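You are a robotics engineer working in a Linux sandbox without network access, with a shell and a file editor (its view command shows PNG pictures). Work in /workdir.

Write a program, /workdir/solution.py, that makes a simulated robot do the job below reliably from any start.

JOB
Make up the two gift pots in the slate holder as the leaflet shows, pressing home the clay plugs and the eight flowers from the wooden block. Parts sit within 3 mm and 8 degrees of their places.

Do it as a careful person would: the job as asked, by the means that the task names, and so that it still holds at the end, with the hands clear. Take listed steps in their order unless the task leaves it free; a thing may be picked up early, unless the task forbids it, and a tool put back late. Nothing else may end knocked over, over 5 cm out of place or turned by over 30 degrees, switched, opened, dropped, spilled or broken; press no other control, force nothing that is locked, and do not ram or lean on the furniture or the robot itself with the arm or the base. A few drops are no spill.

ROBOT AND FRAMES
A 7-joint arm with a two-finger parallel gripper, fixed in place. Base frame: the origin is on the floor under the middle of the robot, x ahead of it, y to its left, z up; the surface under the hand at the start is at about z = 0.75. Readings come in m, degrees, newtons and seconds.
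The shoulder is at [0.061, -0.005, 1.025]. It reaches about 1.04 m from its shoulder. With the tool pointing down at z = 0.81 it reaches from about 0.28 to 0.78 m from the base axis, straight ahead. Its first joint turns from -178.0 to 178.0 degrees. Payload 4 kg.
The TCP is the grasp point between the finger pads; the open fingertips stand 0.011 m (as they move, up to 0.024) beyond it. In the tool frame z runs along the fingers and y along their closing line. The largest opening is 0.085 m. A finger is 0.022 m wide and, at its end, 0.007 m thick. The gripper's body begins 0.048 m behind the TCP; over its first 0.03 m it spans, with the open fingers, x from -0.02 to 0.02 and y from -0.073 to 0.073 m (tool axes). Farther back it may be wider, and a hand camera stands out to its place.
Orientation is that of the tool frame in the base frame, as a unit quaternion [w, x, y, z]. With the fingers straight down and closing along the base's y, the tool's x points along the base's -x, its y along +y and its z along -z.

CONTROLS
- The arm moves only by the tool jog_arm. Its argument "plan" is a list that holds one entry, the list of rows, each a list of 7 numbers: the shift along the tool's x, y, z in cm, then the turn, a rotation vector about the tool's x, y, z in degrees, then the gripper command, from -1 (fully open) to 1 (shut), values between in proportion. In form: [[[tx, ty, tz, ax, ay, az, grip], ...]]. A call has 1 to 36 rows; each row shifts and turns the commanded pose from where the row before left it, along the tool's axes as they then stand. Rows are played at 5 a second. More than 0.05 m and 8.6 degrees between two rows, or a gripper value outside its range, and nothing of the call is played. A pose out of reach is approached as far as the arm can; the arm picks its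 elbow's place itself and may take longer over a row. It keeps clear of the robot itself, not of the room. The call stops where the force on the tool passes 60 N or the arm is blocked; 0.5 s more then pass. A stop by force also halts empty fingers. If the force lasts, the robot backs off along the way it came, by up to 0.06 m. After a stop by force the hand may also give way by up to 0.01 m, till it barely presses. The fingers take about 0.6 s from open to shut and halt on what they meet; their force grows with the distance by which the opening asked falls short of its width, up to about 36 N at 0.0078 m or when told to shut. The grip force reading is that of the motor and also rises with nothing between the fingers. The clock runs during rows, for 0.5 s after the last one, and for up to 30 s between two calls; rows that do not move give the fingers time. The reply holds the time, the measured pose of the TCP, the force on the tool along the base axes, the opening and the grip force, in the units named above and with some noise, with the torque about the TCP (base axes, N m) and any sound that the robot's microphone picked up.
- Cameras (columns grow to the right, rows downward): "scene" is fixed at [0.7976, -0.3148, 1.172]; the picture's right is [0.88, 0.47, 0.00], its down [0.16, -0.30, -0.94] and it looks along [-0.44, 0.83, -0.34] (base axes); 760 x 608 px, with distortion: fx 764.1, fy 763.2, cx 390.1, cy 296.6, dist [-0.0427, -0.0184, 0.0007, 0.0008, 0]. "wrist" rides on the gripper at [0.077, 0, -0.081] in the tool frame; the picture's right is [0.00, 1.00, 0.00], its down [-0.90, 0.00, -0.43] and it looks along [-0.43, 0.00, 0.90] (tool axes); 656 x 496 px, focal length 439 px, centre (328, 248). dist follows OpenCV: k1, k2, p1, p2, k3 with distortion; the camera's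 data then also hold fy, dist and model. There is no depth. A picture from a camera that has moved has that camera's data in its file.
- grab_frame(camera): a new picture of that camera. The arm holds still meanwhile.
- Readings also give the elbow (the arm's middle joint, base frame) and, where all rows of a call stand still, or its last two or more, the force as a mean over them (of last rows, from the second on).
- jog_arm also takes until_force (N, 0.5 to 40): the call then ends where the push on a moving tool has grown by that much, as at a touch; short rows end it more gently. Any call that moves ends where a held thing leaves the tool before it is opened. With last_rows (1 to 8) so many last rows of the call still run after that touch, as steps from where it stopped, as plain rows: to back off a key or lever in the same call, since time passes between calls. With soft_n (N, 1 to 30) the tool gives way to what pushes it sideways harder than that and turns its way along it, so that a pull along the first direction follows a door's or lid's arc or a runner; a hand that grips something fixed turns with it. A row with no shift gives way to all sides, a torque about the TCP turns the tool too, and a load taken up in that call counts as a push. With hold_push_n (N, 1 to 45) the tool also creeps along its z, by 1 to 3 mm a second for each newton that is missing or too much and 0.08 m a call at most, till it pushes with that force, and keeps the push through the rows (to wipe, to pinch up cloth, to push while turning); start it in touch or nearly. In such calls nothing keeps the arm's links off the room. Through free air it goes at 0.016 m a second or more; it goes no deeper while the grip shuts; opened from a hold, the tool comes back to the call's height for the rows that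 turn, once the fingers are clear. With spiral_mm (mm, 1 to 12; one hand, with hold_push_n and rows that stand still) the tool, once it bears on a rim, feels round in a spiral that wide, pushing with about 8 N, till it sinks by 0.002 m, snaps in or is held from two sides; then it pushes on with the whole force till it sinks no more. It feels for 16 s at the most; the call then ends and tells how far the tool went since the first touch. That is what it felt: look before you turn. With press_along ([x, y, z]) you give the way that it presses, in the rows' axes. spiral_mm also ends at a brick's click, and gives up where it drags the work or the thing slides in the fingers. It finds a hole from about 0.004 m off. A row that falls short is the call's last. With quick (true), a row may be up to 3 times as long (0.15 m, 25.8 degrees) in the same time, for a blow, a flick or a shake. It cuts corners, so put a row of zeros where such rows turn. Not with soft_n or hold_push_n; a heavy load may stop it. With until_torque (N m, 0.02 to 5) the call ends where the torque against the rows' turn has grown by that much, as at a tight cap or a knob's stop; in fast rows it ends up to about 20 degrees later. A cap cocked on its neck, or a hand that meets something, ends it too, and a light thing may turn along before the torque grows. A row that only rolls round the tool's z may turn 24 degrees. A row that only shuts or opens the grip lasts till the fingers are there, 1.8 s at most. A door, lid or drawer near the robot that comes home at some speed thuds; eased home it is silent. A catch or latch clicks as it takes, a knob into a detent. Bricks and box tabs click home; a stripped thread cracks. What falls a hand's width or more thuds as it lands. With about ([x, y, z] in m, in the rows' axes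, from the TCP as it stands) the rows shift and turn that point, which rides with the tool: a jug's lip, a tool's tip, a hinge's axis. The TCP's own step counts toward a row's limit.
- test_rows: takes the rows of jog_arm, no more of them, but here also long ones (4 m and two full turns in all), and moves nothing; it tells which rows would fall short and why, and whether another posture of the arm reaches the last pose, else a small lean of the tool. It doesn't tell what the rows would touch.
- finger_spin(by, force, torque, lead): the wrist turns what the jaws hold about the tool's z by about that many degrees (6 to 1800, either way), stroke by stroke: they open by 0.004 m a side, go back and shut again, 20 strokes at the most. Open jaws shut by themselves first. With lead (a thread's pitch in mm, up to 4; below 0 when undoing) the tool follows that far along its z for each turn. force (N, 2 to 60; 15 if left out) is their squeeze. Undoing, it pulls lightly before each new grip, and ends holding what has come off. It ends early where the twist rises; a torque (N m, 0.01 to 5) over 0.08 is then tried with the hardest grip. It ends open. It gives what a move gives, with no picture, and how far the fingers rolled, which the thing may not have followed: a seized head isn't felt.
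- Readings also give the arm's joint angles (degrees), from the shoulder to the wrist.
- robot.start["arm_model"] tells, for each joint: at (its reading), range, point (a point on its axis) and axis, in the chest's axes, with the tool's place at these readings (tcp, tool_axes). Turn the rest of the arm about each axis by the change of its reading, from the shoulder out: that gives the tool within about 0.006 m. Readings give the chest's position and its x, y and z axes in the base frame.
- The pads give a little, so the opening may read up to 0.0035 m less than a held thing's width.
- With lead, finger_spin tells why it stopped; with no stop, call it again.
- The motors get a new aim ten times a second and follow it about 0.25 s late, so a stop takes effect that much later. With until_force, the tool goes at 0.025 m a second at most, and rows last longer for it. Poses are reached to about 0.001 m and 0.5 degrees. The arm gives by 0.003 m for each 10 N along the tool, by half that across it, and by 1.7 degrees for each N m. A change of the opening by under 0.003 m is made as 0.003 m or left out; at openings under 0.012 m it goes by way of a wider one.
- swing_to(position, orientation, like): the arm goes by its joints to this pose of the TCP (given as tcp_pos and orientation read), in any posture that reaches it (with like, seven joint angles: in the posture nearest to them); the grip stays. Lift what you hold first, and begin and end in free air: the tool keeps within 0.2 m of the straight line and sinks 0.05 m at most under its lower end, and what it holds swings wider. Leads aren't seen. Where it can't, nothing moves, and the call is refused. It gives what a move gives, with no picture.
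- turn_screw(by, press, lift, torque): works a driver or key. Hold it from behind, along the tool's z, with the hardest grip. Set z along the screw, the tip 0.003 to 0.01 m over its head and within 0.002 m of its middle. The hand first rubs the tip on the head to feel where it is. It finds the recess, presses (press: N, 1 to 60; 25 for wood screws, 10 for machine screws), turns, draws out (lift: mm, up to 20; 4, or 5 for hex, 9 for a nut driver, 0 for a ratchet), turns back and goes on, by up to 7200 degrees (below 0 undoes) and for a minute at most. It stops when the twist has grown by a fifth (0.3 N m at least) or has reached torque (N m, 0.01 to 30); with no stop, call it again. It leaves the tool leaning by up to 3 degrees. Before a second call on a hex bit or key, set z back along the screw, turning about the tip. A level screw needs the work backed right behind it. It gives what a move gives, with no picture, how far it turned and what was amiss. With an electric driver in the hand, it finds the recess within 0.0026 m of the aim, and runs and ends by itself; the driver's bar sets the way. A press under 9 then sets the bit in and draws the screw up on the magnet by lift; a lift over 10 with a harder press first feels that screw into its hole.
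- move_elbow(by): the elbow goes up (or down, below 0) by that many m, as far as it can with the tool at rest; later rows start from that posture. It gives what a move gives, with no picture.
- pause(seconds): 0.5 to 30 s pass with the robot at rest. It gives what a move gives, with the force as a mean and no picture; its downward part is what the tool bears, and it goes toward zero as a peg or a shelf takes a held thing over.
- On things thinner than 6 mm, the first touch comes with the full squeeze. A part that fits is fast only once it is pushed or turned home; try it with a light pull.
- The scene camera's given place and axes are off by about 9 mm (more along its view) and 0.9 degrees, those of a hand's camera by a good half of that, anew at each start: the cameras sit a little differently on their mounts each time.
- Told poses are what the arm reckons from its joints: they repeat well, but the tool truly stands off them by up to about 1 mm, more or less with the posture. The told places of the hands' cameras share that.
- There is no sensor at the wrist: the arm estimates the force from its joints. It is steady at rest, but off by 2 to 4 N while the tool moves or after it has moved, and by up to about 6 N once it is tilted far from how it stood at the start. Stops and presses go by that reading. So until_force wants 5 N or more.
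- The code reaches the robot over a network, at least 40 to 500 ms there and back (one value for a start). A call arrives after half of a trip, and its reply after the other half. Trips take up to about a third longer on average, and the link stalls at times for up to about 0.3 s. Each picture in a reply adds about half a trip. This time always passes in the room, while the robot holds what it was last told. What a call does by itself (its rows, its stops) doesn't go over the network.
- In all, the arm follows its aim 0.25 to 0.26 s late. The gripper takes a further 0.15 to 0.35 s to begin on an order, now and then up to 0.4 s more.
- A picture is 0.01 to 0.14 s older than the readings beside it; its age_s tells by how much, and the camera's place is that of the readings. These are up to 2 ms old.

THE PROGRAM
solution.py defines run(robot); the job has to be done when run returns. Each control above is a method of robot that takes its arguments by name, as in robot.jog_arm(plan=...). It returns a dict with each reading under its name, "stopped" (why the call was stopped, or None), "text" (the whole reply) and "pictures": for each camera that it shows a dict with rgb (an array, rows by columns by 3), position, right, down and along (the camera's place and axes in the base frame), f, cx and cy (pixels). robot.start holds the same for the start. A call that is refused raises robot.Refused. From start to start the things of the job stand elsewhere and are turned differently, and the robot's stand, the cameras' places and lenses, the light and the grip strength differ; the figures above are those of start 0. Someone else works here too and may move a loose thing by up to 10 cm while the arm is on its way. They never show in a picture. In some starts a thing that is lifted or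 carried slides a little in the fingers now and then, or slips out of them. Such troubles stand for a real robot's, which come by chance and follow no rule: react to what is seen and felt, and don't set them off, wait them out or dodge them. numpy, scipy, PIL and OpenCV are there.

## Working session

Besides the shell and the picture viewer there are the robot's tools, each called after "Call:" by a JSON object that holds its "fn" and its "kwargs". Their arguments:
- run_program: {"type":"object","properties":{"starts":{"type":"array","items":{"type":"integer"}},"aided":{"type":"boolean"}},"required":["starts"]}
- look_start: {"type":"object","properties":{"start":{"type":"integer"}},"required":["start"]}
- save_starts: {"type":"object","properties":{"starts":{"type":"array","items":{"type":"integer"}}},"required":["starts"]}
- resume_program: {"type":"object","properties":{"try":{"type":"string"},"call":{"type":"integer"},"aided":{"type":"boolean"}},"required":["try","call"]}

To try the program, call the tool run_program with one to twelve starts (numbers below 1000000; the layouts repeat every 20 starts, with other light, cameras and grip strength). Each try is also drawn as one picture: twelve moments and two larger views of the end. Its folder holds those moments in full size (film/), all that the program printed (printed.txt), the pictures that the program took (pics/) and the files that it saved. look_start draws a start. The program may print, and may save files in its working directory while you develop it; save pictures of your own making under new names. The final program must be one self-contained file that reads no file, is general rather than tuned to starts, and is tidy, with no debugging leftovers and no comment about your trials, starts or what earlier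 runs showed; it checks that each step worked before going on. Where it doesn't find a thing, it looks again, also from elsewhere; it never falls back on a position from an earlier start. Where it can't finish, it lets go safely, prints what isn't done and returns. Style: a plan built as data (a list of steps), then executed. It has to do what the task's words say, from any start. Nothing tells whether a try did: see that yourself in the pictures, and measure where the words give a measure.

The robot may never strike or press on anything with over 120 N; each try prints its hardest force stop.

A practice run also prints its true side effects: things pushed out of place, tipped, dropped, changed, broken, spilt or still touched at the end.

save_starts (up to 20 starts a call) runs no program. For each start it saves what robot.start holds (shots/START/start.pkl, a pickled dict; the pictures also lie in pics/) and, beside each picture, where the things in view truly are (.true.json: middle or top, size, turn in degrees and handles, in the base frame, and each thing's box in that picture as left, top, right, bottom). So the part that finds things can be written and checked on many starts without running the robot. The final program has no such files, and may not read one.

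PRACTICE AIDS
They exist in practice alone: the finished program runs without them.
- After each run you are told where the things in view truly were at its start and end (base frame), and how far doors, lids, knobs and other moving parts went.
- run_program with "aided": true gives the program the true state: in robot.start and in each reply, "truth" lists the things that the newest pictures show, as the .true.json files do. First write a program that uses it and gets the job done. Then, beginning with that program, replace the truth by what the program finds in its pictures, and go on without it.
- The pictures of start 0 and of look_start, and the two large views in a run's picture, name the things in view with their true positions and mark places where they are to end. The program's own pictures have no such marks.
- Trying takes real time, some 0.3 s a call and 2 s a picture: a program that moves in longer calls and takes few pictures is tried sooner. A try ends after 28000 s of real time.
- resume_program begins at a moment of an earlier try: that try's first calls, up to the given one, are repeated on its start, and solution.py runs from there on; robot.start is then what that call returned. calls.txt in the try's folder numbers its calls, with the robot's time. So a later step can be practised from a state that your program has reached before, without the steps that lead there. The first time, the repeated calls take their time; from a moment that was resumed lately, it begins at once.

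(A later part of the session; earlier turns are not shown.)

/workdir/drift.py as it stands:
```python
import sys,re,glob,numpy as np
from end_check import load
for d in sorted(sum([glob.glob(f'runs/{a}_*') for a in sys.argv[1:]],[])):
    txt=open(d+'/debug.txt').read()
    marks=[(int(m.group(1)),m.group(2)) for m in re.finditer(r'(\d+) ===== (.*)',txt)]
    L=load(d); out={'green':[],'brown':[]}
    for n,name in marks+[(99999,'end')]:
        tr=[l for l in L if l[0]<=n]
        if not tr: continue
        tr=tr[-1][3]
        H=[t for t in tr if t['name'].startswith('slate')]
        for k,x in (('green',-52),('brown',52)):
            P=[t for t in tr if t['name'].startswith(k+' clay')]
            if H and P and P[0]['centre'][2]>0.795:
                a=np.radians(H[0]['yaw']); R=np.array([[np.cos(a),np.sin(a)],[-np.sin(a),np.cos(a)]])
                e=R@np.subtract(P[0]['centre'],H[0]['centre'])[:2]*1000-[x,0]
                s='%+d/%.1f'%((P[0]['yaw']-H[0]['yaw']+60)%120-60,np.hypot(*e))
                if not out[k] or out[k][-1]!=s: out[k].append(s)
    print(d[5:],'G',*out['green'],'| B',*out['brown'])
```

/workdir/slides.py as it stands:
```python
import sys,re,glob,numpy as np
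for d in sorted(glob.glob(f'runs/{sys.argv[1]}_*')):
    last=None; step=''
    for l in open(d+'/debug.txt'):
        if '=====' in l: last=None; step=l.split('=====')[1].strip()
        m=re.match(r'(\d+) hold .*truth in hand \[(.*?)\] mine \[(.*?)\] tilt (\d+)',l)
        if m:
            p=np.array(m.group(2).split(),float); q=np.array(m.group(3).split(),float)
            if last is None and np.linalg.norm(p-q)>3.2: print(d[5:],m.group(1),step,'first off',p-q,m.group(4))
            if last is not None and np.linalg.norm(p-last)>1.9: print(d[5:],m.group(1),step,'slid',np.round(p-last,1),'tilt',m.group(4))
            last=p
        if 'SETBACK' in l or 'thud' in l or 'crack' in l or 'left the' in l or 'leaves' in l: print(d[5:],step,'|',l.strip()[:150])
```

Call:
{"fn": "run_program", "kwargs": {"starts": [81,82,83,84,85,86,87,89,93,98], "aided": true}}

```text
start 81: the program ran to its end; ended at 558 s after 307 calls; force stops 0; side effects: none; picture: runs/025_start81/film.png
truly, at the start (base frame, m): slate pot holder middle [0.316, 0.362, 0.774], turned -89.0 degrees; white gift pot middle [0.008, 0.662, 0.776], turned -158.0 degrees; blue gift pot middle [0.245, 0.734, 0.786], turned 124.0 degrees; green clay plug middle [0.382, 0.615, 0.788], turned 64.0 degrees; wired bunny tail middle [0.458, 0.255, 0.801], turned -43.0 degrees; wired bunny tail middle [0.536, 0.25, 0.801], turned -43.0 degrees; wired bunny tail middle [0.527, 0.328, 0.801], turned -43.0 degrees; wired cotton boll middle [0.603, 0.322, 0.815], turned -43.0 degrees; brown clay plug middle [0.165, 0.684, 0.788], turned 134.0 degrees; wired statice sprig middle [0.502, 0.214, 0.798], turned -43.0 degrees; wired statice sprig middle [0.493, 0.291, 0.798], turned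 -43.0 degrees; wired statice sprig middle [0.571, 0.286, 0.798], turned -43.0 degrees; wired straw flower middle [0.56, 0.364, 0.814], turned -44.0 degrees; grey project board middle [0.35, 0.461, 0.754], turned -43.0 degrees
truly, at the end (base frame, m): slate pot holder middle [0.316, 0.362, 0.774], turned -89.0 degrees; white gift pot middle [0.317, 0.414, 0.796], turned 116.0 degrees; blue gift pot middle [0.318, 0.311, 0.796], turned 98.0 degrees; green clay plug middle [0.317, 0.414, 0.802], turned 33.0 degrees; wired bunny tail middle [0.324, 0.427, 0.854], turned 34.0 degrees; wired bunny tail middle [0.325, 0.401, 0.854], turned -26.0 degrees; wired bunny tail middle [0.302, 0.413, 0.854], turned -98.0 degrees; wired cotton boll middle [0.317, 0.414, 0.869], turned -25.0 degrees; brown clay plug middle [0.318, 0.311, 0.802], turned 155.0 degrees; wired statice sprig middle [0.303, 0.31, 0.851], turned -97.0 degrees; wired statice sprig middle [0.324, 0.325, 0.851], turned -7.0 degrees; wired statice sprig middle [0.326, 0.299, 0.851], turned -24.0 degrees; wired straw flower middle [0.318, 0.311, 0.868], turned -39.0 degrees; grey project board middle [0.35, 0.461, 0.754], turned -43.0 degrees; flower block middle [0.531, 0.289, 0.771], turned -44.0 degrees
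Both gift pots are made up.

start 82: the program ran to its end; ended at 665 s after 352 calls; force stops 0; side effects: none; picture: runs/025_start82/film.png
truly, at the start (base frame, m): slate pot holder middle [0.415, 0.547, 0.774], turned -43.0 degrees; white gift pot middle [0.031, 0.554, 0.786], turned -166.0 degrees; blue gift pot middle [0.257, 0.421, 0.786], turned 134.0 degrees; green clay plug middle [0.106, 0.675, 0.788], turned -94.0 degrees; wired bunny tail middle [0.455, 0.242, 0.801], turned -42.0 degrees; wired bunny tail middle [0.534, 0.239, 0.801], turned -42.0 degrees; wired bunny tail middle [0.523, 0.316, 0.801], turned -42.0 degrees; wired cotton boll middle [0.6, 0.312, 0.815], turned -42.0 degrees; brown clay plug middle [0.182, 0.569, 0.788], turned 80.0 degrees; wired statice sprig middle [0.5, 0.202, 0.798], turned -42.0 degrees; wired statice sprig middle [0.489, 0.279, 0.798], turned -42.0 degrees; wired statice sprig middle [0.567, 0.276, 0.798], turned -42.0 degrees; wired straw flower middle [0.555, 0.352, 0.814], turned -42.0 degrees; grey project board middle [0.342, 0.445, 0.754], turned -42.0 degrees
truly, at the end (base frame, m): slate pot holder middle [0.416, 0.547, 0.774], turned -43.0 degrees; white gift pot middle [0.379, 0.583, 0.796], turned 151.0 degrees; blue gift pot middle [0.453, 0.513, 0.796], turned 122.0 degrees; green clay plug middle [0.379, 0.583, 0.802], turned -162.0 degrees; wired bunny tail middle [0.393, 0.58, 0.854], turned -171.0 degrees; wired bunny tail middle [0.369, 0.572, 0.854], turned -7.0 degrees; wired bunny tail middle [0.374, 0.598, 0.854], turned 8.0 degrees; wired cotton boll middle [0.379, 0.583, 0.869], turned -11.0 degrees; brown clay plug middle [0.453, 0.513, 0.802], turned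 76.0 degrees; wired statice sprig middle [0.449, 0.527, 0.851], turned 6.0 degrees; wired statice sprig middle [0.468, 0.509, 0.851], turned -103.0 degrees; wired statice sprig middle [0.443, 0.502, 0.851], turned -15.0 degrees; wired straw flower middle [0.453, 0.513, 0.868], turned 4.0 degrees; grey project board middle [0.343, 0.445, 0.754], turned -42.0 degrees; gift pot pair leaflet middle [0.6, 0.614, 0.883], turned -45.0 degrees; flower block middle [0.527, 0.277, 0.771], turned -42.0 degrees
green plug into the white pot: the fingers did not get the green plug
bunny tail into the green plug, back right: the bunny tail slipped out of the fingers
Both gift pots are made up.

start 83: the program ran to its end; ended at 560 s after 321 calls; force stops 0; side effects: none; picture: runs/025_start83/film.png
truly, at the start (base frame, m): slate pot holder middle [0.365, 0.491, 0.774], turned 106.0 degrees; white gift pot middle [0.162, 0.523, 0.786], turned 64.0 degrees; blue gift pot middle [0.222, 0.702, 0.786], turned 40.0 degrees; green clay plug middle [0.242, 0.806, 0.788], turned -52.0 degrees; wired bunny tail middle [0.493, 0.292, 0.801], turned -44.0 degrees; wired bunny tail middle [0.571, 0.287, 0.801], turned -44.0 degrees; wired bunny tail middle [0.562, 0.364, 0.801], turned -44.0 degrees; wired cotton boll middle [0.638, 0.359, 0.815], turned -44.0 degrees; brown clay plug middle [0.27, 0.612, 0.788], turned -46.0 degrees; wired statice sprig middle [0.537, 0.251, 0.798], turned -44.0 degrees; wired statice sprig middle [0.527, 0.328, 0.798], turned -44.0 degrees; wired statice sprig middle [0.605, 0.323, 0.798], turned -44.0 degrees; wired straw flower middle [0.595, 0.401, 0.814], turned -44.0 degrees; flower block middle [0.566, 0.326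, 0.771], turned -44.0 degrees; grey project board middle [0.385, 0.498, 0.754], turned -44.0 degrees
truly, at the end (base frame, m): slate pot holder middle [0.365, 0.491, 0.774], turned 106.0 degrees; white gift pot middle [0.379, 0.441, 0.796], turned 31.0 degrees; blue gift pot middle [0.351, 0.542, 0.796], turned 25.0 degrees; green clay plug middle [0.379, 0.441, 0.802], turned -139.0 degrees; wired bunny tail middle [0.374, 0.427, 0.854], turned 0.0 degrees; wired bunny tail middle [0.369, 0.452, 0.854], turned -11.0 degrees; wired bunny tail middle [0.393, 0.444, 0.854], turned -105.0 degrees; wired cotton boll middle [0.379, 0.441, 0.869], turned 16.0 degrees; brown clay plug middle [0.351, 0.542, 0.802], turned -15.0 degrees; wired statice sprig middle [0.34, 0.553, 0.851], turned 34.0 degrees; wired statice sprig middle [0.366, 0.546, 0.851], turned -101.0 degrees; wired statice sprig middle [0.347, 0.528, 0.851], turned -28.0 degrees; wired straw flower middle [0.351, 0.542, 0.868], turned -11.0 degrees; grey project board middle [0.385, 0.498, 0.754], turned -44.0 degrees; flower block middle [0.566, 0.326, 0.771], turned -44.0 degrees; gift pot pair leaflet middle [0.611, 0.682, 0.883], turned -45.0 degrees
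straw flower into the brown plug, middle: the straw flower does not go in
Both gift pots are made up.

start 84: the program ran to its end; ended at 621 s after 299 calls; force stops 0; side effects: none; picture: runs/025_start84/film.png
truly, at the start (base frame, m): slate pot holder middle [0.393, 0.325, 0.774], turned -129.0 degrees; white gift pot middle [0.136, 0.543, 0.786], turned -163.0 degrees; blue gift pot middle [0.216, 0.345, 0.786], turned -116.0 degrees; green clay plug middle [0.24, 0.605, 0.788], turned -126.0 degrees; wired bunny tail middle [0.454, 0.171, 0.801], turned -44.0 degrees; wired bunny tail middle [0.532, 0.166, 0.801], turned -44.0 degrees; wired bunny tail middle [0.523, 0.243, 0.801], turned -44.0 degrees; wired cotton boll middle [0.6, 0.238, 0.815], turned -44.0 degrees; brown clay plug middle [0.038, 0.446, 0.788], turned -129.0 degrees; wired statice sprig middle [0.498, 0.13, 0.798], turned -44.0 degrees; wired statice sprig middle [0.489, 0.207, 0.798], turned -44.0 degrees; wired statice sprig middle [0.567, 0.202, 0.798], turned -44.0 degrees; wired straw flower middle [0.557, 0.279, 0.814], turned -44.0 degrees; grey project board middle [0.346, 0.377, 0.754], turned -44.0 degrees; flat-back gem middle [0.146, 0.758, 0.752], turned -135.0 degrees
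truly, at the end (base frame, m): slate pot holder middle [0.393, 0.325, 0.774], turned -129.0 degrees; white gift pot middle [0.426, 0.367, 0.796], turned 157.0 degrees; blue gift pot middle [0.36, 0.284, 0.796], turned -141.0 degrees; green clay plug middle [0.426, 0.367, 0.802], turned -130.0 degrees; wired bunny tail middle [0.44, 0.372, 0.854], turned -52.0 degrees; wired bunny tail middle [0.424, 0.352, 0.854], turned -8.0 degrees; wired bunny tail middle [0.415, 0.376, 0.854], turned 53.0 degrees; wired cotton boll middle [0.426, 0.367, 0.869], turned -7.0 degrees; brown clay plug middle [0.36, 0.284, 0.802], turned 109.0 degrees; wired statice sprig middle [0.374, 0.289, 0.851], turned -73.0 degrees; wired statice sprig middle [0.357, 0.269, 0.851], turned -128.0 degrees; wired statice sprig middle [0.349, 0.294, 0.851], turned -28.0 degrees; wired straw flower middle [0.36, 0.284, 0.868], turned 36.0 degrees; grey project board middle [0.346, 0.377, 0.754], turned -44.0 degrees; flower block middle [0.527, 0.205, 0.771], turned -44.0 degrees; gift pot pair leaflet middle [0.606, 0.54, 0.883], turned -45.0 degrees
Both gift pots are made up.

start 85: the program ran to its end; ended at 684 s after 331 calls; force stops 0; side effects: none; picture: runs/025_start85/film.png
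truly, at the start (base frame, m): slate pot holder middle [0.419, 0.043, 0.774], turned -82.0 degrees; white gift pot middle [0.456, 0.404, 0.776], turned 180.0 degrees; blue gift pot middle [0.309, 0.287, 0.786], turned -60.0 degrees; green clay plug middle [0.613, 0.154, 0.788], turned 151.0 degrees; wired bunny tail middle [0.393, -0.202, 0.801], turned -90.0 degrees; wired bunny tail middle [0.443, -0.262, 0.801], turned -90.0 degrees; wired bunny tail middle [0.493, -0.203, 0.801], turned -90.0 degrees; wired cotton boll middle [0.542, -0.262, 0.815], turned -90.0 degrees; brown clay plug middle [0.365, 0.412, 0.772], turned -108.0 degrees; wired statice sprig middle [0.393, -0.262, 0.798], turned -90.0 degrees; wired statice sprig middle [0.443, -0.202, 0.798], turned -90.0 degrees; wired statice sprig middle [0.493, -0.262, 0.798], turned -90.0 degrees; wired straw flower middle [0.542, -0.202, 0.814], turned -90.0 degrees; grey project board middle [0.469, 0.018, 0.754], turned -90.0 degrees; gift pot pair leaflet middle [0.765, 0.0, 0.883], turned -90.0 degrees; flower block middle [0.468, -0.232, 0.771], turned -90.0 degrees
truly, at the end (base frame, m): slate pot holder middle [0.419, 0.043, 0.774], turned -82.0 degrees; white gift pot middle [0.412, 0.093, 0.796], turned 158.0 degrees; blue gift pot middle [0.428, -0.008, 0.796], turned -110.0 degrees; green clay plug middle [0.412, 0.093, 0.802], turned 164.0 degrees; wired bunny tail middle [0.417, 0.108, 0.854], turned 47.0 degrees; wired bunny tail middle [0.423, 0.082, 0.854], turned -34.0 degrees; wired bunny tail middle [0.398, 0.09, 0.854], turned -83.0 degrees; wired cotton boll middle [0.412, 0.093, 0.869], turned -62.0 degrees; brown clay plug middle [0.428, -0.008, 0.802], turned 160.0 degrees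; wired statice sprig middle [0.413, -0.011, 0.851], turned -84.0 degrees; wired statice sprig middle [0.433, 0.006, 0.851], turned -12.0 degrees; wired statice sprig middle [0.438, -0.02, 0.851], turned -84.0 degrees; wired straw flower middle [0.428, -0.008, 0.868], turned -60.0 degrees; grey project board middle [0.469, 0.018, 0.754], turned -90.0 degrees; flower block middle [0.468, -0.232, 0.771], turned -90.0 degrees; gift pot pair leaflet middle [0.765, 0.0, 0.883], turned -90.0 degrees
bunny tail into the green plug, back left: the bunny tail does not go in
Both gift pots are made up.

start 86: the program ran to its end; ended at 583 s after 327 calls; force stops 0; side effects: none; picture: runs/025_start86/film.png
truly, at the start (base frame, m): slate pot holder middle [0.411, 0.435, 0.774], turned -59.0 degrees; white gift pot middle [0.239, 0.365, 0.786], turned 133.0 degrees; blue gift pot middle [0.226, 0.745, 0.786], turned 81.0 degrees; green clay plug middle [0.128, 0.542, 0.788], turned 12.0 degrees; wired bunny tail middle [0.462, 0.236, 0.801], turned -42.0 degrees; wired bunny tail middle [0.54, 0.233, 0.801], turned -42.0 degrees; wired bunny tail middle [0.529, 0.31, 0.801], turned -42.0 degrees; wired cotton boll middle [0.606, 0.306, 0.815], turned -42.0 degrees; brown clay plug middle [0.348, 0.605, 0.788], turned -138.0 degrees; wired statice sprig middle [0.507, 0.196, 0.798], turned -42.0 degrees; wired statice sprig middle [0.496, 0.273, 0.798], turned -42.0 degrees; wired statice sprig middle [0.573, 0.27, 0.798], turned -42.0 degrees; wired straw flower middle [0.562, 0.346, 0.814], turned -42.0 degrees; grey project board middle [0.349, 0.439, 0.754], turned -42.0 degrees
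truly, at the end (base frame, m): slate pot holder middle [0.411, 0.435, 0.774], turned -59.0 degrees; white gift pot middle [0.386, 0.48, 0.796], turned 112.0 degrees; blue gift pot middle [0.439, 0.389, 0.796], turned 54.0 degrees; green clay plug middle [0.386, 0.48, 0.802], turned -63.0 degrees; wired bunny tail middle [0.399, 0.472, 0.854], turned 80.0 degrees; wired bunny tail middle [0.373, 0.473, 0.854], turned 1.0 degrees; wired bunny tail middle [0.387, 0.495, 0.854], turned -11.0 degrees; wired cotton boll middle [0.386, 0.48, 0.869], turned -4.0 degrees; brown clay plug middle [0.439, 0.389, 0.802], turned -178.0 degrees; wired statice sprig middle [0.438, 0.404, 0.851], turned -8.0 degrees; wired statice sprig middle [0.452, 0.382, 0.851], turned -96.0 degrees; wired statice sprig middle [0.426, 0.381, 0.851], turned -23.0 degrees; wired straw flower middle [0.439, 0.389, 0.868], turned 9.0 degrees; grey project board middle [0.349, 0.439, 0.754], turned -42.0 degrees; flower block middle [0.534, 0.271, 0.771], turned -42.0 degrees; gift pot pair leaflet middle [0.576, 0.647, 0.883], turned -45.0 degrees
bunny tail into the green plug, back right: the bunny tail does not go in
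cotton boll into the green plug, middle: the cotton boll does not go in
Both gift pots are made up.

start 87: the program ran to its end; ended at 97 s after 101 calls; force stops 0; side effects: none; picture: runs/025_start87/film.png
truly, at the start (base frame, m): slate pot holder middle [0.573, 0.009, 0.774], turned -109.0 degrees; white gift pot middle [0.385, 0.079, 0.786], turned -131.0 degrees; blue gift pot middle [0.304, 0.219, 0.786], turned 112.0 degrees; green clay plug middle [0.345, 0.329, 0.788], turned -60.0 degrees; wired bunny tail middle [0.39, -0.231, 0.801], turned -90.0 degrees; wired bunny tail middle [0.44, -0.291, 0.801], turned -90.0 degrees; wired bunny tail middle [0.49, -0.231, 0.801], turned -90.0 degrees; wired cotton boll middle [0.539, -0.29, 0.815], turned -90.0 degrees; brown clay plug middle [0.563, 0.285, 0.788], turned 45.0 degrees; wired statice sprig middle [0.39, -0.291, 0.798], turned -90.0 degrees; wired statice sprig middle [0.44, -0.231, 0.798], turned -90.0 degrees; wired statice sprig middle [0.49, -0.29, 0.798], turned -90.0 degrees; wired straw flower middle [0.539, -0.23, 0.814], turned -90.0 degrees; grey project board middle [0.465, -0.01, 0.754], turned -90.0 degrees; gift pot pair leaflet middle [0.765, -0.05, 0.883], turned -90.0 degrees; flower block middle [0.465, -0.26, 0.771], turned -90.0 degrees
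truly, at the end (base frame, m): slate pot holder middle [0.573, 0.009, 0.774], turned -109.0 degrees; white gift pot middle [0.385, 0.079, 0.786], turned -131.0 degrees; blue gift pot middle [0.304, 0.219, 0.786], turned 112.0 degrees; green clay plug middle [0.345, 0.329, 0.788], turned -60.0 degrees; wired bunny tail middle [0.39, -0.231, 0.801], turned -90.0 degrees; wired bunny tail middle [0.44, -0.291, 0.801], turned -90.0 degrees; wired bunny tail middle [0.49, -0.231, 0.801], turned -90.0 degrees; wired cotton boll middle [0.539, -0.29, 0.815], turned -90.0 degrees; brown clay plug middle [0.563, 0.285, 0.788], turned 45.0 degrees; wired statice sprig middle [0.39, -0.291, 0.798], turned -90.0 degrees; wired statice sprig middle [0.44, -0.231, 0.798], turned -90.0 degrees; wired statice sprig middle [0.49, -0.29, 0.798], turned -90.0 degrees; wired straw flower middle [0.539, -0.23, 0.814], turned -90.0 degrees; grey project board middle [0.465, -0.01, 0.754], turned -90.0 degrees; flower block middle [0.465, -0.26, 0.771], turned -90.0 degrees; gift pot pair leaflet middle [0.765, -0.05, 0.883], turned -90.0 degrees
true up the camera: the flower block has moved
true up the camera: the flower block has moved
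true up the camera: the flower block has moved
true up the camera: the flower block has moved
true up the camera: the flower block has moved
count the flowers: not all flowers are to be seen
count the flowers: not all flowers are to be seen
count the flowers: not all flowers are to be seen
count the flowers: not all flowers are to be seen
count the flowers: not all flowers are to be seen
count the flowers: not all flowers are to be seen
Not done: count the flowers; find the holder's front; white pot into the left socket; blue pot into the right socket; green plug into the white pot; press the green plug home; brown plug into the blue pot; press the brown plug home; bunny tail into the green plug, front; bunny tail into the green plug, back left; bunny tail into the green plug, back right; statice into the brown plug, front; statice into the brown plug, back left; statice into the brown plug, back right; cotton boll into the green plug, middle; straw flower into the brown plug, middle

start 89: the program ran to its end; ended at 528 s after 307 calls; force stops 0; side effects: none; picture: runs/025_start89/film.png
truly, at the start (base frame, m): slate pot holder middle [0.255, 0.55, 0.774], turned -45.0 degrees; white gift pot middle [0.026, 0.618, 0.786], turned -4.0 degrees; blue gift pot middle [0.187, 0.738, 0.786], turned 38.0 degrees; green clay plug middle [0.109, 0.498, 0.788], turned -42.0 degrees; wired bunny tail middle [0.329, 0.313, 0.801], turned -45.0 degrees; wired bunny tail middle [0.407, 0.306, 0.801], turned -45.0 degrees; wired bunny tail middle [0.4, 0.383, 0.801], turned -45.0 degrees; wired cotton boll middle [0.477, 0.375, 0.815], turned -45.0 degrees; brown clay plug middle [0.214, 0.445, 0.788], turned 65.0 degrees; wired statice sprig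 middle [0.371, 0.27, 0.798], turned -45.0 degrees; wired statice sprig middle [0.364, 0.348, 0.798], turned -45.0 degrees; wired statice sprig middle [0.442, 0.341, 0.798], turned -45.0 degrees; wired straw flower middle [0.433, 0.418, 0.814], turned -45.0 degrees; flower block middle [0.403, 0.344, 0.771], turned -45.0 degrees; grey project board middle [0.226, 0.522, 0.754], turned -45.0 degrees
truly, at the end (base frame, m): slate pot holder middle [0.255, 0.55, 0.774], turned -45.0 degrees; white gift pot middle [0.219, 0.586, 0.796], turned -21.0 degrees; blue gift pot middle [0.292, 0.513, 0.796], turned 11.0 degrees; green clay plug middle [0.219, 0.586, 0.802], turned -46.0 degrees; wired bunny tail middle [0.234, 0.582, 0.854], turned -106.0 degrees; wired bunny tail middle [0.209, 0.576, 0.854], turned -16.0 degrees; wired bunny tail middle [0.216, 0.601, 0.854], turned -15.0 degrees; wired cotton boll middle [0.219, 0.586, 0.869], turned -18.0 degrees; brown clay plug middle [0.292, 0.513, 0.802], turned 73.0 degrees; wired statice sprig middle [0.289, 0.527, 0.851], turned 3.0 degrees; wired statice sprig middle [0.306, 0.508, 0.851], turned 55.0 degrees; wired statice sprig middle [0.281, 0.502, 0.851], turned -21.0 degrees; wired straw flower middle [0.292, 0.513, 0.868], turned -31.0 degrees; grey project board middle [0.226, 0.522, 0.754], turned -45.0 degrees; gift pot pair leaflet middle [0.47, 0.682, 0.883], turned -45.0 degrees; flower block middle [0.402, 0.345, 0.771], turned -45.0 degrees
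Both gift pots are made up.

start 93: the program ran to its end; ended at 630 s after 358 calls; force stops 0; side effects: none; picture: runs/025_start93/film.png
truly, at the start (base frame, m): slate pot holder middle [0.382, 0.053, 0.774], turned -75.0 degrees; white gift pot middle [0.457, 0.391, 0.786], turned 165.0 degrees; blue gift pot middle [0.32, 0.383, 0.786], turned -167.0 degrees; green clay plug middle [0.477, 0.252, 0.788], turned 180.0 degrees; wired bunny tail middle [0.4, -0.117, 0.801], turned -90.0 degrees; wired bunny tail middle [0.45, -0.178, 0.801], turned -90.0 degrees; wired bunny tail middle [0.5, -0.118, 0.801], turned -90.0 degrees; wired cotton boll middle [0.548, -0.178, 0.815], turned -90.0 degrees; brown clay plug middle [0.597, 0.164, 0.788], turned 132.0 degrees; wired statice sprig middle [0.4, -0.177, 0.798], turned -90.0 degrees; wired statice sprig middle [0.45, -0.118, 0.798], turned -90.0 degrees; wired statice sprig middle [0.5, -0.178, 0.798], turned -90.0 degrees; wired straw flower middle [0.549, -0.118, 0.814], turned -90.0 degrees; grey project board middle [0.476, 0.102, 0.754], turned -90.0 degrees; flower block middle [0.475, -0.148, 0.771], turned -90.0 degrees; gift pot pair leaflet middle [0.765, 0.05, 0.883], turned -90.0 degrees
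truly, at the end (base frame, m): slate pot holder middle [0.382, 0.053, 0.774], turned -75.0 degrees; white gift pot middle [0.369, 0.102, 0.796], turned 154.0 degrees; blue gift pot middle [0.397, 0.003, 0.796], turned 149.0 degrees; green clay plug middle [0.369, 0.102, 0.802], turned 168.0 degrees; wired bunny tail middle [0.372, 0.117, 0.854], turned 0.0 degrees; wired bunny tail middle [0.38, 0.092, 0.854], turned -56.0 degrees; wired bunny tail middle [0.355, 0.098, 0.854], turned -85.0 degrees; wired cotton boll middle [0.548, -0.178, 0.815], turned -90.0 degrees; brown clay plug middle [0.397, 0.003, 0.802], turned 167.0 degrees; wired statice sprig middle [0.367, -0.013, 0.846], turned -72.0 degrees; wired statice sprig middle [0.45, -0.118, 0.798], turned -90.0 degrees; wired statice sprig middle [0.408, -0.007, 0.851], turned -66.0 degrees; wired straw flower middle [0.549, -0.118, 0.814], turned -90.0 degrees; grey project board middle [0.476, 0.102, 0.754], turned -90.0 degrees; flower block middle [0.475, -0.147, 0.771], turned -90.0 degrees
white pot into the left socket: the fingers did not get the white pot
statice into the brown plug, front: the statice sprig does not go in
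statice into the brown plug, front: the statice sprig does not go in
statice into the brown plug, back left: the statice sprig does not stand in its hole
statice into the brown plug, back left: the statice sprig is not to be seen
statice into the brown plug, back left: the statice sprig is not to be seen
statice into the brown plug, back left: the statice sprig is not to be seen
statice into the brown plug, back left: the statice sprig is not to be seen
statice into the brown plug, back left: the statice sprig is not to be seen
Not done: statice into the brown plug, back left; statice into the brown plug, back right; cotton boll into the green plug, middle; straw flower into the brown plug, middle

start 98: the program ran to its end; ended at 528 s after 304 calls; force stops 0; side effects: none; picture: runs/025_start98/film.png
truly, at the start (base frame, m): slate pot holder middle [0.237, 0.515, 0.774], turned -122.0 degrees; white gift pot middle [0.006, 0.483, 0.786], turned -145.0 degrees; blue gift pot middle [0.165, 0.667, 0.786], turned -50.0 degrees; green clay plug middle [0.397, 0.526, 0.788], turned -104.0 degrees; wired bunny tail middle [0.39, 0.243, 0.801], turned -41.0 degrees; wired bunny tail middle [0.468, 0.241, 0.801], turned -41.0 degrees; wired bunny tail middle [0.456, 0.319, 0.801], turned -41.0 degrees; wired cotton boll middle [0.532, 0.316, 0.815], turned -41.0 degrees; brown clay plug middle [0.248, 0.372, 0.788], turned 17.0 degrees; wired statice sprig middle [0.435, 0.204, 0.798], turned -41.0 degrees; wired statice sprig middle [0.423, 0.281, 0.798], turned -41.0 degrees; wired statice sprig middle [0.501, 0.279, 0.798], turned -41.0 degrees; wired straw flower middle [0.486, 0.356, 0.814], turned -41.0 degrees; grey project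 board middle [0.273, 0.444, 0.754], turned -41.0 degrees; statice sprig middle [0.03, 0.877, 0.793], turned -135.0 degrees
truly, at the end (base frame, m): slate pot holder middle [0.237, 0.516, 0.774], turned -122.0 degrees; white gift pot middle [0.263, 0.56, 0.796], turned -161.0 degrees; blue gift pot middle [0.208, 0.472, 0.796], turned -52.0 degrees; green clay plug middle [0.263, 0.56, 0.802], turned -122.0 degrees; wired bunny tail middle [0.277, 0.567, 0.854], turned -88.0 degrees; wired bunny tail middle [0.263, 0.545, 0.854], turned 2.0 degrees; wired bunny tail middle [0.251, 0.568, 0.854], turned 63.0 degrees; wired cotton boll middle [0.263, 0.56, 0.869], turned 1.0 degrees; brown clay plug middle [0.208, 0.472, 0.802], turned -2.0 degrees; wired statice sprig middle [0.196, 0.48, 0.851], turned 48.0 degrees; wired statice sprig middle [0.222, 0.479, 0.851], turned -89.0 degrees; wired statice sprig middle [0.208, 0.457, 0.851], turned 15.0 degrees; wired straw flower middle [0.208, 0.472, 0.868], turned 15.0 degrees; grey project board middle [0.273, 0.444, 0.754], turned -41.0 degrees; gift pot pair leaflet middle [0.505, 0.647, 0.883], turned -45.0 degrees; flower block middle [0.461, 0.28, 0.771], turned -41.0 degrees
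Both gift pots are made up.
```

```bash
cd /workdir; python3 slides.py 025 | cut -c1-190 | grep -v "_start87"; python3 drift.py 025; grep -v jog runs/025_start87/debug.txt | head -50 | cut -c1-200
```

```text
025_start81 38 white pot into the left socket slid [17.8  0.5  8.7] tilt 0
025_start82 green plug into the white pot | 53 SETBACK the fingers did not get the green plug
025_start82 bunny tail into the green plug, back right | 182   jog 355 [281.2 485.7 998. ] F [-3.3 -2 1.2] w 7.9 g 0.2 J3 -39 J7 75.9 heard: thud stopped in row 20: the held thing left the t
025_start82 bunny tail into the green plug, back right | 182 SETBACK the bunny tail slipped out of the fingers
025_start82 202 bunny tail into the green plug, back right slid [24.6  1.3 21.8] tilt 5
025_start83 124 bunny tail into the green plug, front slid [ 0.5 -1.7 -1.1] tilt 5
025_start83 265 cotton boll into the green plug, middle slid [ 0.1 -4.3 -1.1] tilt 10
025_start83 295 straw flower into the brown plug, middle slid [-0.3  2.5 -0.8] tilt 5
025_start83 straw flower into the brown plug, middle | 298 SETBACK the straw flower does not go in
025_start83 301 straw flower into the brown plug, middle first off [-1.5  3.2 -0.5] 5
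025_start84 234 statice into the brown plug, back right slid [-1.1 -1.6 -0.6] tilt 1
025_start85 38 white pot into the left socket slid [18.2 -1.1 11.1] tilt 1
025_start85 109 brown plug into the blue pot slid [16.2 -0.3 21.1] tilt 0
025_start85 bunny tail into the green plug, back left | 170 SETBACK the bunny tail does not go in
025_start86 166 bunny tail into the green plug, back right slid [ 0.3  2.8 -0.4] tilt 6
025_start86 bunny tail into the green plug, back right | 171 SETBACK the bunny tail does not go in
025_start86 174 bunny tail into the green plug, back right first off [ 0.   3.2 -0.5] 8
025_start86 cotton boll into the green plug, middle | 278 SETBACK the cotton boll does not go in
025_start93 white pot into the left socket | 25 SETBACK the fingers did not get the white pot
025_start93 statice into the brown plug, front | 201 SETBACK the statice sprig does not go in
025_start93 206 statice into the brown plug, front slid [-0.2 -3.3 -0.6] tilt 8
025_start93 statice into the brown plug, front | 212 SETBACK the statice sprig does not go in
025_start93 215 statice into the brown plug, front first off [ 0.6 -4.9  0.4] 12
025_start93 240 statice into the brown plug, back left slid [ 0.3  2.8 -0.1] tilt 8
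025_start93 statice into the brown plug, back left | 253 SETBACK the statice sprig does not stand in its hole
025_start93 statice into the brown plug, back left | 273 SETBACK the statice sprig is not to be seen
025_start93 statice into the brown plug, back left | 293 SETBACK the statice sprig is not to be seen
025_start93 statice into the brown plug, back left | 312 SETBACK the statice sprig is not to be seen
025_start93 statice into the brown plug, back left | 331 SETBACK the statice sprig is not to be seen
025_start93 statice into the brown plug, back left | 351 SETBACK the statice sprig is not to be seen
025_start81 G +0/1.0 +0/2.3 +2/1.0 +1/1.3 +2/1.9 | B +1/0.9 +4/1.0 +4/1.5
025_start82 G +0/0.5 +0/1.2 +0/0.5 +0/1.5 +1/1.2 | B -1/1.1 -2/0.5 -2/1.1 -2/1.8 -2/1.1 -2/1.8 -1/1.8
025_start83 G +0/0.3 -1/0.3 -3/1.3 -5/0.3 | B +0/0.7 +0/1.2 -1/1.1
025_start84 G +0/1.8 +0/0.9 +2/0.9 +0/1.7 +0/1.6 -1/1.6 | B +0/0.6 -2/0.6
025_start85 G +0/0.6 +0/0.9 +5/0.5 +6/1.5 | B +0/0.9 +4/1.8 +2/1.8 +1/2.3 +2/1.8
025_start86 G +0/1.8 +0/1.0 -2/1.8 -3/1.9 -3/1.8 -4/1.8 | B +0/0.5 +0/1.4 +0/0.5 +1/1.4 +1/1.9
025_start87 G | B
025_start89 G +0/1.9 -1/1.9 -1/1.1 | B +0/1.3 +0/0.3 -1/0.3 -2/0.3
025_start93 G +0/0.6 +0/0.5 +3/1.3 | B +1/0.9 +1/0.6 +2/1.6
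025_start98 G +0/1.9 -1/1.9 +0/1.2 -2/1.9 +0/0.6 +0/1.6 | B -1/1.8 -1/1.4 -2/1.4 -1/1.4 +0/1.4
0 ===== look over the bench
1 mount 0.879 [-0.0013 -0.0044  0.0108]
2 choose [ 0.5251 -0.2736  1.2029] roll -74.5 lean 25 gap 1 cost 0.893
5 choose [ 0.5857 -0.0555  1.2029] roll -54 lean 25 gap 1 cost 0.775
8 choose [0.5547 0.1607 1.2029] roll -33 lean 25 gap 1 cost 0.772
11 board [ 0.4931 -0.0074  0.7504] 90.1 0.475
11 find slate holder [0.835 0.538 0.332]
11 find flower block [0.754 0.491 0.428]
11 find blue pot [0 0 0]
11 find green plug [0 0 0]
11 find brown plug [0.902 0.299 0.233]
11 find white pot [0.938 0.456 0.374]
11 choose [0.442  0.2065 1.0529] roll -133 lean 25 gap 0.241 cost 0.767
14 find blue pot [0.844 0.843 0]
14 choose [0.3989 0.1817 1.0529] roll -43.2 lean 25 gap 0.226 cost 0.726
17 find green plug [0.913 0]
17 ===== true up the camera
21   direct 0.79 searched 0.505
21 fit flower block [ 0.4659 -0.2591  0.7706] yaw 90.2 tilt 0.0 score 0.79 err [0.9 0.9 -0.4] 0.207 0
24   direct 0.803 searched 0.512
24 fit flower block [ 0.4656 -0.2592  0.7707] yaw 90.3 tilt 0.0 score 0.803 err [0.6 0.8 -0.3] 0.262 0
24 true up [4.1 3.9 0. ]
24 SETBACK the flower block has moved
25 ===== true up the camera
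29   direct 0.819 searched 0.544
29 fit flower block [ 0.4655 -0.2594  0.7706] yaw 90.3 tilt 0.0 score 0.819 err [0.5 0.6 -0.4] 0.257 0
32   direct 0.807 searched 0.522
32 fit flower block [ 0.4658 -0.2591  0.7706] yaw 90.2 tilt 0.0 score 0.807 err [0.8 0.9 -0.4] 0.223 0
32 true up [-3.9 -2.3  0. ]
32 SETBACK the flower block has moved
33 ===== true up the camera
37   direct 0.79 searched 0.561
37 fit flower block [ 0.4658 -0.2592  0.7703] yaw 90.2 tilt 0.0 score 0.79 err [0.8 0.8 -0.7] 0.243 0
40   direct 0.809 searched 0.562
40 fit flower block [ 0.466  -0.2594  0.7703] yaw 90.3 tilt 0.0 score 0.809 err [1 0.6 -0.7] 0.267 0
40 true up [ 3.1 -3.9  0. ]
40 SETBACK the flower block has moved
41 ===== true up the camera
45   direct 0.775 searched 0.553
45 fit flower block [ 0.4658 -0.2593  0.7702] yaw 90.2 tilt 0.0 score 0.775 err [0.8 0.7 -0.8] 0.248 0
48   direct 0.819 searched 0.58
48 fit flower block [ 0.4657 -0.2594  0.7703] yaw 90.3 tilt 0.1 score 0.819 err [0.7 0.6 -0.7] 0.254 0
48 true up [1.4 2.8 0. ]
48 SETBACK the flower block has moved
49 ===== true up the camera
53   direct 0.797 searched 0.585
53 fit flower block [ 0.4656 -0.2596  0.7702] yaw 90.2 tilt 0.1 score 0.797 err [0.6 0.4 -0.8] 0.213 0
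56   direct 0.786 searched 0.553
56 fit flower block [ 0.4657 -0.2591  0.7703] yaw 90.2 tilt 0.1 score 0.786 err [0.7 0.9 -0.7] 0.201 0
56 true up [-16.8 -12.8   0. ]
```

```bash
cd /workdir; head -45 runs/025_start87/debug.txt | grep jog | cut -c1-330; awk '$1>=155 && $1<=186' runs/025_start85/debug.txt | cut -c1-200
```

```text
0   jog 0 [ 501.2  -11.2 1044.3] F [0 0 0] w 85.1 g 0.1 J3 -92.8 J7 138
1   jog 3 [ 501.2  -10.9 1044.4] F [0.8 -0.7 -2.9] w 85.1 g 0 J3 -33.6 J7 170 out of reach, approached as far as the arm can: row 1
2   jog 6 [ 501.8  -11.1 1159.9] F [-0.1 -0.7 -1.2] w 85.1 g 0 J3 -34.2 J7 172
3   jog 8 [ 505.8  -67.9 1168.7] F [1.7 0.8 -1.1] w 85.1 g 0 J3 -79.5 J7 175 out of reach, approached as far as the arm can: row 5 (row 5: joint 6, 7 at its end (1 is at the shoulder); short by 0.004 m and 1.0 degrees)
4   jog 8 [ 506.1  -67.6 1167.9] F [1.8 0.5 -0.6] w 85.1 g 0 J3 -79.4 J7 176 out of reach, approached as far as the arm can: row 1 (row 1: joint 6, 7 at its end (1 is at the shoulder); short by 0.02 m and 6.0 degrees)
6   jog 10 [ 506.1  -67.6 1167.8] F [1.7 0.5 -0.6] w 85.1 g 0.1 J3 -79.4 J7 176 out of reach, approached as far as the arm can: row 3 (row 3: joint 6, 7 at its end (1 is at the shoulder); short by 0.006 m and 6.0 degrees)
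7   jog 10 [ 505.7  -67.7 1166.8] F [1.2 -0.1 -0.5] w 85.1 g 0 J3 -80.9 J7 176 out of reach, approached as far as the arm can: row 1 (row 1: joint 6, 7 at its end (1 is at the shoulder); short by 0.006 m and 6.0 degrees)
9   jog 12 [ 505.6  -65.5 1166.5] F [0.8 -0.6 -1.3] w 85.1 g 0.1 J3 -81.1 J7 176 out of reach, approached as far as the arm can: row 3 (row 3: joint 6, 7 at its end (1 is at the shoulder); short by 0.01 m and 6.0 degrees)
10   jog 12 [ 504.9  -63.4 1165.6] F [1 -0.5 -0.6] w 85.1 g 0 J3 -83.2 J7 175 out of reach, approached as far as the arm can: row 1 (row 1: joint 6, 7 at its end (1 is at the shoulder); short by 0.01 m and 6.0 degrees)
12   jog 24 [ 486.9    9.6 1133.7] F [1.1 -2.3 -1.1] w 85.1 g 0.1 J3 -85.5 J7 175 out of reach, approached as far as the arm can: row 5 (row 5: joint 6, 7 at its end (1 is at the shoulder); short by 0.009 m and 2.0 degrees)
13   jog 25 [ 476.5   51.2 1115.3] F [-0.5 -1.7 -0.7] w 85.1 g 0.1 J3 -84.8 J7 176 out of reach, approached as far as the arm can: row 2 (row 2: joint 6, 7 at its end (1 is at the shoulder); short by 0.008 m and 2.0 degrees)
15   jog 27 [ 474.2   52.5 1114. ] F [0.9 -1.2 0] w 85.1 g 0.1 J3 -87.2 J7 175 out of reach, approached as far as the arm can: row 3 (row 3: joint 6, 7 at its end (1 is at the shoulder); short by 0.007 m and 6.0 degrees)
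16   jog 28 [ 472.9   54.7 1112. ] F [1.5 -1.1 0.7] w 85.1 g 0 J3 -87.4 J7 176 out of reach, approached as far as the arm can: row 1 (row 1: joint 6, 7 at its end (1 is at the shoulder); short by 0.007 m and 6.0 degrees)
18   jog 29 [ 472.9   54.5 1112. ] F [1.6 -1 0.6] w 85.1 g 0.1 J3 -87.4 J7 176 out of reach, approached as far as the arm can: row 1
19   jog 30 [ 470.1  -17.5 1074.9] F [0.6 0.5 -0.4] w 85.1 g 0.1 J3 -104 J7 175 out of reach, approached as far as the arm can: row 5 (row 5: joint 6, 7 at its end (1 is at the shoulder); short by 0.024 m and 1.0 degrees)
20   jog 31 [ 468.   -26.6 1069.3] F [0.7 -0.6 -0.5] w 85.1 g 0 J3 -106 J7 175 out of reach, approached as far as the arm can: row 1 (row 1: joint 6, 7 at its end (1 is at the shoulder); short by 0.023 m and 1.0 degrees)
22   jog 33 [ 468.2  -26.7 1068.5] F [1 -1.1 -0.2] w 85.1 g 0 J3 -106 J7 176 out of reach, approached as far as the arm can: row 3 (row 3: joint 6, 7 at its end (1 is at the shoulder); short by 0.01 m and 7.0 degrees)
23   jog 33 [ 468.2  -26.7 1068.5] F [1 -1.2 -0.1] w 85.1 g 0.2 J3 -106 J7 176 out of reach, approached as far as the arm can: row 1 (row 1: joint 6, 7 at its end (1 is at the shoulder); short by 0.01 m and 7.0 degrees)
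25   jog 35 [ 468.2  -26.7 1068.6] F [1.1 -1.1 -0.2] w 85.1 g 0.1 J3 -106 J7 176
26   jog 36 [ 468.2  -26.7 1068.6] F [1 -1.1 -0.1] w 85.1 g 0.1 J3 -106 J7 176 out of reach, approached as far as the arm can: row 1
27   jog 37 [ 466.4  -35.9 1062. ] F [0.2 -0.9 -0.8] w 85.1 g 0 J3 -108 J7 175 out of reach, approached as far as the arm can: row 3 (row 3: joint 6, 7 at its end (1 is at the shoulder); short by 0.022 m and 1.0 degrees)
155   jog 350 [ 495.  -202.   928.6] F [-0.1 -0.9 3.1] w 34.1 g 0 J3 28.4 J7 10.1
156   direct 0.902 searched 0.846
156 fit flower block [ 0.4685 -0.2317  0.7699] yaw 89.5 tilt 0.0 score 0.902 err [0.5 0.3 -1.1] -0.465 0
157   jog 352 [ 493.8 -201.5  889.8] F [1.8 -0.5 2.4] w 34.1 g 0.1 J3 27.6 J7 10.2
158   jog 356 [ 493.7 -201.8  838. ] F [0.9 -1.4 1.6] w 34.1 g 0.1 J3 25.2 J7 12.7
159   jog 358 [ 493.8 -201.9  839.2] F [1 -1.7 1.3] w 13.3 g 23.6 J3 25.2 J7 12.6
160   jog 360 [ 493.5 -201.9  866.7] F [0.3 -1.3 1.2] w 13.3 g 23.8 J3 26.2 J7 11.4
161 hold bunny tail [-0.1 -0.2 76.8] change [0 0 0] 0.000115 truth in hand [-0.4 0.2 38.7] mine [-0.1 -0.1 40.3] tilt 1
161 choose [0.3968 0.0919 0.8925] roll -37.4 lean 0.000115 gap 0.0104 cost 0.711
161 choose [0.4218 0.1669 1.    ] roll -46.9 lean 0.000115 gap 0.109 cost 0.839
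162   jog 366 [ 421.   166.1 1000.8] F [0.6 -2.1 1.4] w 13.3 g 24.2 J3 16.8 J7 -41.8
163 hold bunny tail [-0.1 -0.2 76.8] change [0 0 0] 0.000115 truth in hand [-0 0.2 38.8] mine [-0.1 -0.1 40.3] tilt 1
163 tip [336.1 236.8] [3.6 2.8] gain 33.5 level 0.434
163 hold bunny tail [-1.3 1.2 76.8] change [-1.2 1.5 -0] 1.77 truth in hand [-0 0.2 38.8] mine [-0.6 0.5 40.3] tilt 1
163 choose [0.3983 0.0927 0.8925] roll -37.4 lean 0.135 gap 0.00896 cost 0.997
164   jog 369 [398.7  92.6 952.7] F [1.5 -0.9 1.9] w 13.3 g 23.9 J3 18.6 J7 -31.9
165 hold bunny tail [-1.3 1.2 76.8] change [0 0 0] 0.000115 truth in hand [0.1 -0.4 38.7] mine [-0.6 0.5 40.3] tilt 1
165   direct 0.932 searched 0.93
165 fit green plug [0.4131 0.0936 0.8025] yaw 42.1 tilt 0.1 score 0.932 err [1.1 -0.4 0.5] -0.872 0
166   jog 372 [399.7  91.6 915.8] F [1.6 -1.2 2.8] w 13.5 g 24.6 J3 17.3 J7 -26.1
167 hold bunny tail [-1.3 1.2 76.8] change [0 0 0] 0.000115 truth in hand [0.2 -0.5 38.8] mine [-0.6 0.5 40.3] tilt 1
167   direct 0.92 searched 0.92
167 fit green plug [0.413  0.0935 0.8023] yaw 42.7 tilt 0.0 score 0.92 err [1 -0.5 0.3] -0.333 0
167 aim [ -1.1  -0.7 -22.8]
168   jog 374 [400.5  90.9 913.3] F [2.2 -0.3 2.9] w 13.5 g 25.2 J3 17.3 J7 -25.8
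169   jog 376 [400.1  91.4 905.6] F [0.3 -0.2 4.6] w 13.5 g 24.7 J3 19.3 J7 -24.5 stopped in row 7: the force on the tool changed by as much as was asked; the commanded pose now lies on the row's line
170   jog 378 [400.2  91.5 905.1] F [0.3 -0.1 2.7] w 13.5 g 24.6 J3 19.3 J7 -24.5 stopped in row 4: the force on the tool changed by as much as was asked; the commanded pose now lies on the row's line
170 short 1.36
170 SETBACK the bunny tail does not go in
171   jog 379 [400.6  91.3 950.1] F [0.5 -0.3 0.9] w 13.5 g 24.8 J3 19.8 J7 -26.9
171 ===== bunny tail into the green plug, back left
171 choose [0.3998 0.0909 0.8916] roll -32.3 lean 0.135 gap 0.00919 cost 0.854
171 choose [0.4248 0.1909 1.    ] roll -45 lean 0.000115 gap 0.125 cost 0.8
172   jog 382 [423.8 191.2 999.8] F [1.2 -0.3 1.1] w 13.5 g 25.4 J3 15.4 J7 -39.9
173 hold bunny tail [-1.3 1.2 75.4] change [0 0 0] 0.000115 truth in hand [-0.9 0.4 38.8] mine [-0.6 0.5 38.9] tilt 1
173 tip [339.8 241. ] [-0.1894  0.7078] gain 30 level 0.411
173 hold bunny tail [-1.7 1.2 75.4] change [-0.3 -0.1 -0] 0.295 truth in hand [-0.9 0.4 38.8] mine [-0.7 0.5 38.9] tilt 1
173 choose [0.3999 0.0907 0.8916] roll -32.3 lean 0.314 gap 0.00921 cost 0.908
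174   jog 386 [399.7  90.2 952. ] F [0.9 -0.5 -0.1] w 13.5 g 24.6 J3 18.1 J7 -26.9
175 hold bunny tail [-1.7 1.2 75.4] change [0 0 0] 0.000115 truth in hand [-0.7 0.5 39] mine [-0.7 0.5 38.9] tilt 1
175   direct 0.925 searched 0.925
175 fit green plug [0.4133 0.0938 0.8024] yaw 42.7 tilt 0.0 score 0.925 err [1.3 -0.2 0.4] -0.33 0
176   jog 388 [400.1  90.7 913.9] F [1.3 -1.1 1.4] w 13.5 g 25.2 J3 17.4 J7 -25.1
177 hold bunny tail [-1.7 1.2 75.4] change [0 0 0] 0.000115 truth in hand [-0.4 0 38.9] mine [-0.7 0.5 38.9] tilt 1
177   direct 0.911 searched 0.91
177 fit green plug [0.4129 0.0936 0.8022] yaw 42.7 tilt 0.0 score 0.911 err [0.9 -0.4 0.2] -0.26 0
177 aim [ -1.6  -0.3 -22.4]
178   jog 390 [400.1  90.6 912.1] F [0.3 -1.2 2] w 13.3 g 24 J3 17.3 J7 -25
179   jog 394 [399.6  91.2 893.8] F [0.5 0.6 3.8] w 13.3 g 24.5 J3 16.8 J7 -24.2 stopped in row 14: the force on the tool changed by as much as was asked; the commanded pose now lies on the row's line
180   jog 396 [399.9  90.4 893.7] F [0.2 1 7.4] w 13.3 g 24.2 J3 16.8 J7 -24.1
181   jog 397 [400.3  90.6 893.4] F [0.3 0 10.5] w 13.3 g 24.1 J3 16.8 J7 -24.3
182   jog 399 [399.8  90.8 892.5] F [1.9 -0.5 10.4] w 13.3 g 24.2 J3 16.8 J7 -24.3 heard: snap
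182 depth 13.5 snap 1
183   jog 401 [399.9  90.9 893.2] F [1.6 -0.9 3] w 25.5 g 0.1 J3 16.8 J7 -24.3
184   jog 403 [399.8  90.7 959.1] F [0.5 -1.1 0.2] w 25.5 g 0.1 J3 17.5 J7 -27.6
185 head 1
185 ===== bunny tail into the green plug, back right
186   jog 406 [399.8  90.6 958.9] F [0 -0.9 0.4] w 33.5 g 0 J3 17.5 J7 -28.1
186 choose [ 0.3937 -0.2011  0.8394] roll -28.9 lean 0.000115 gap 0.0151 cost 4.53
```

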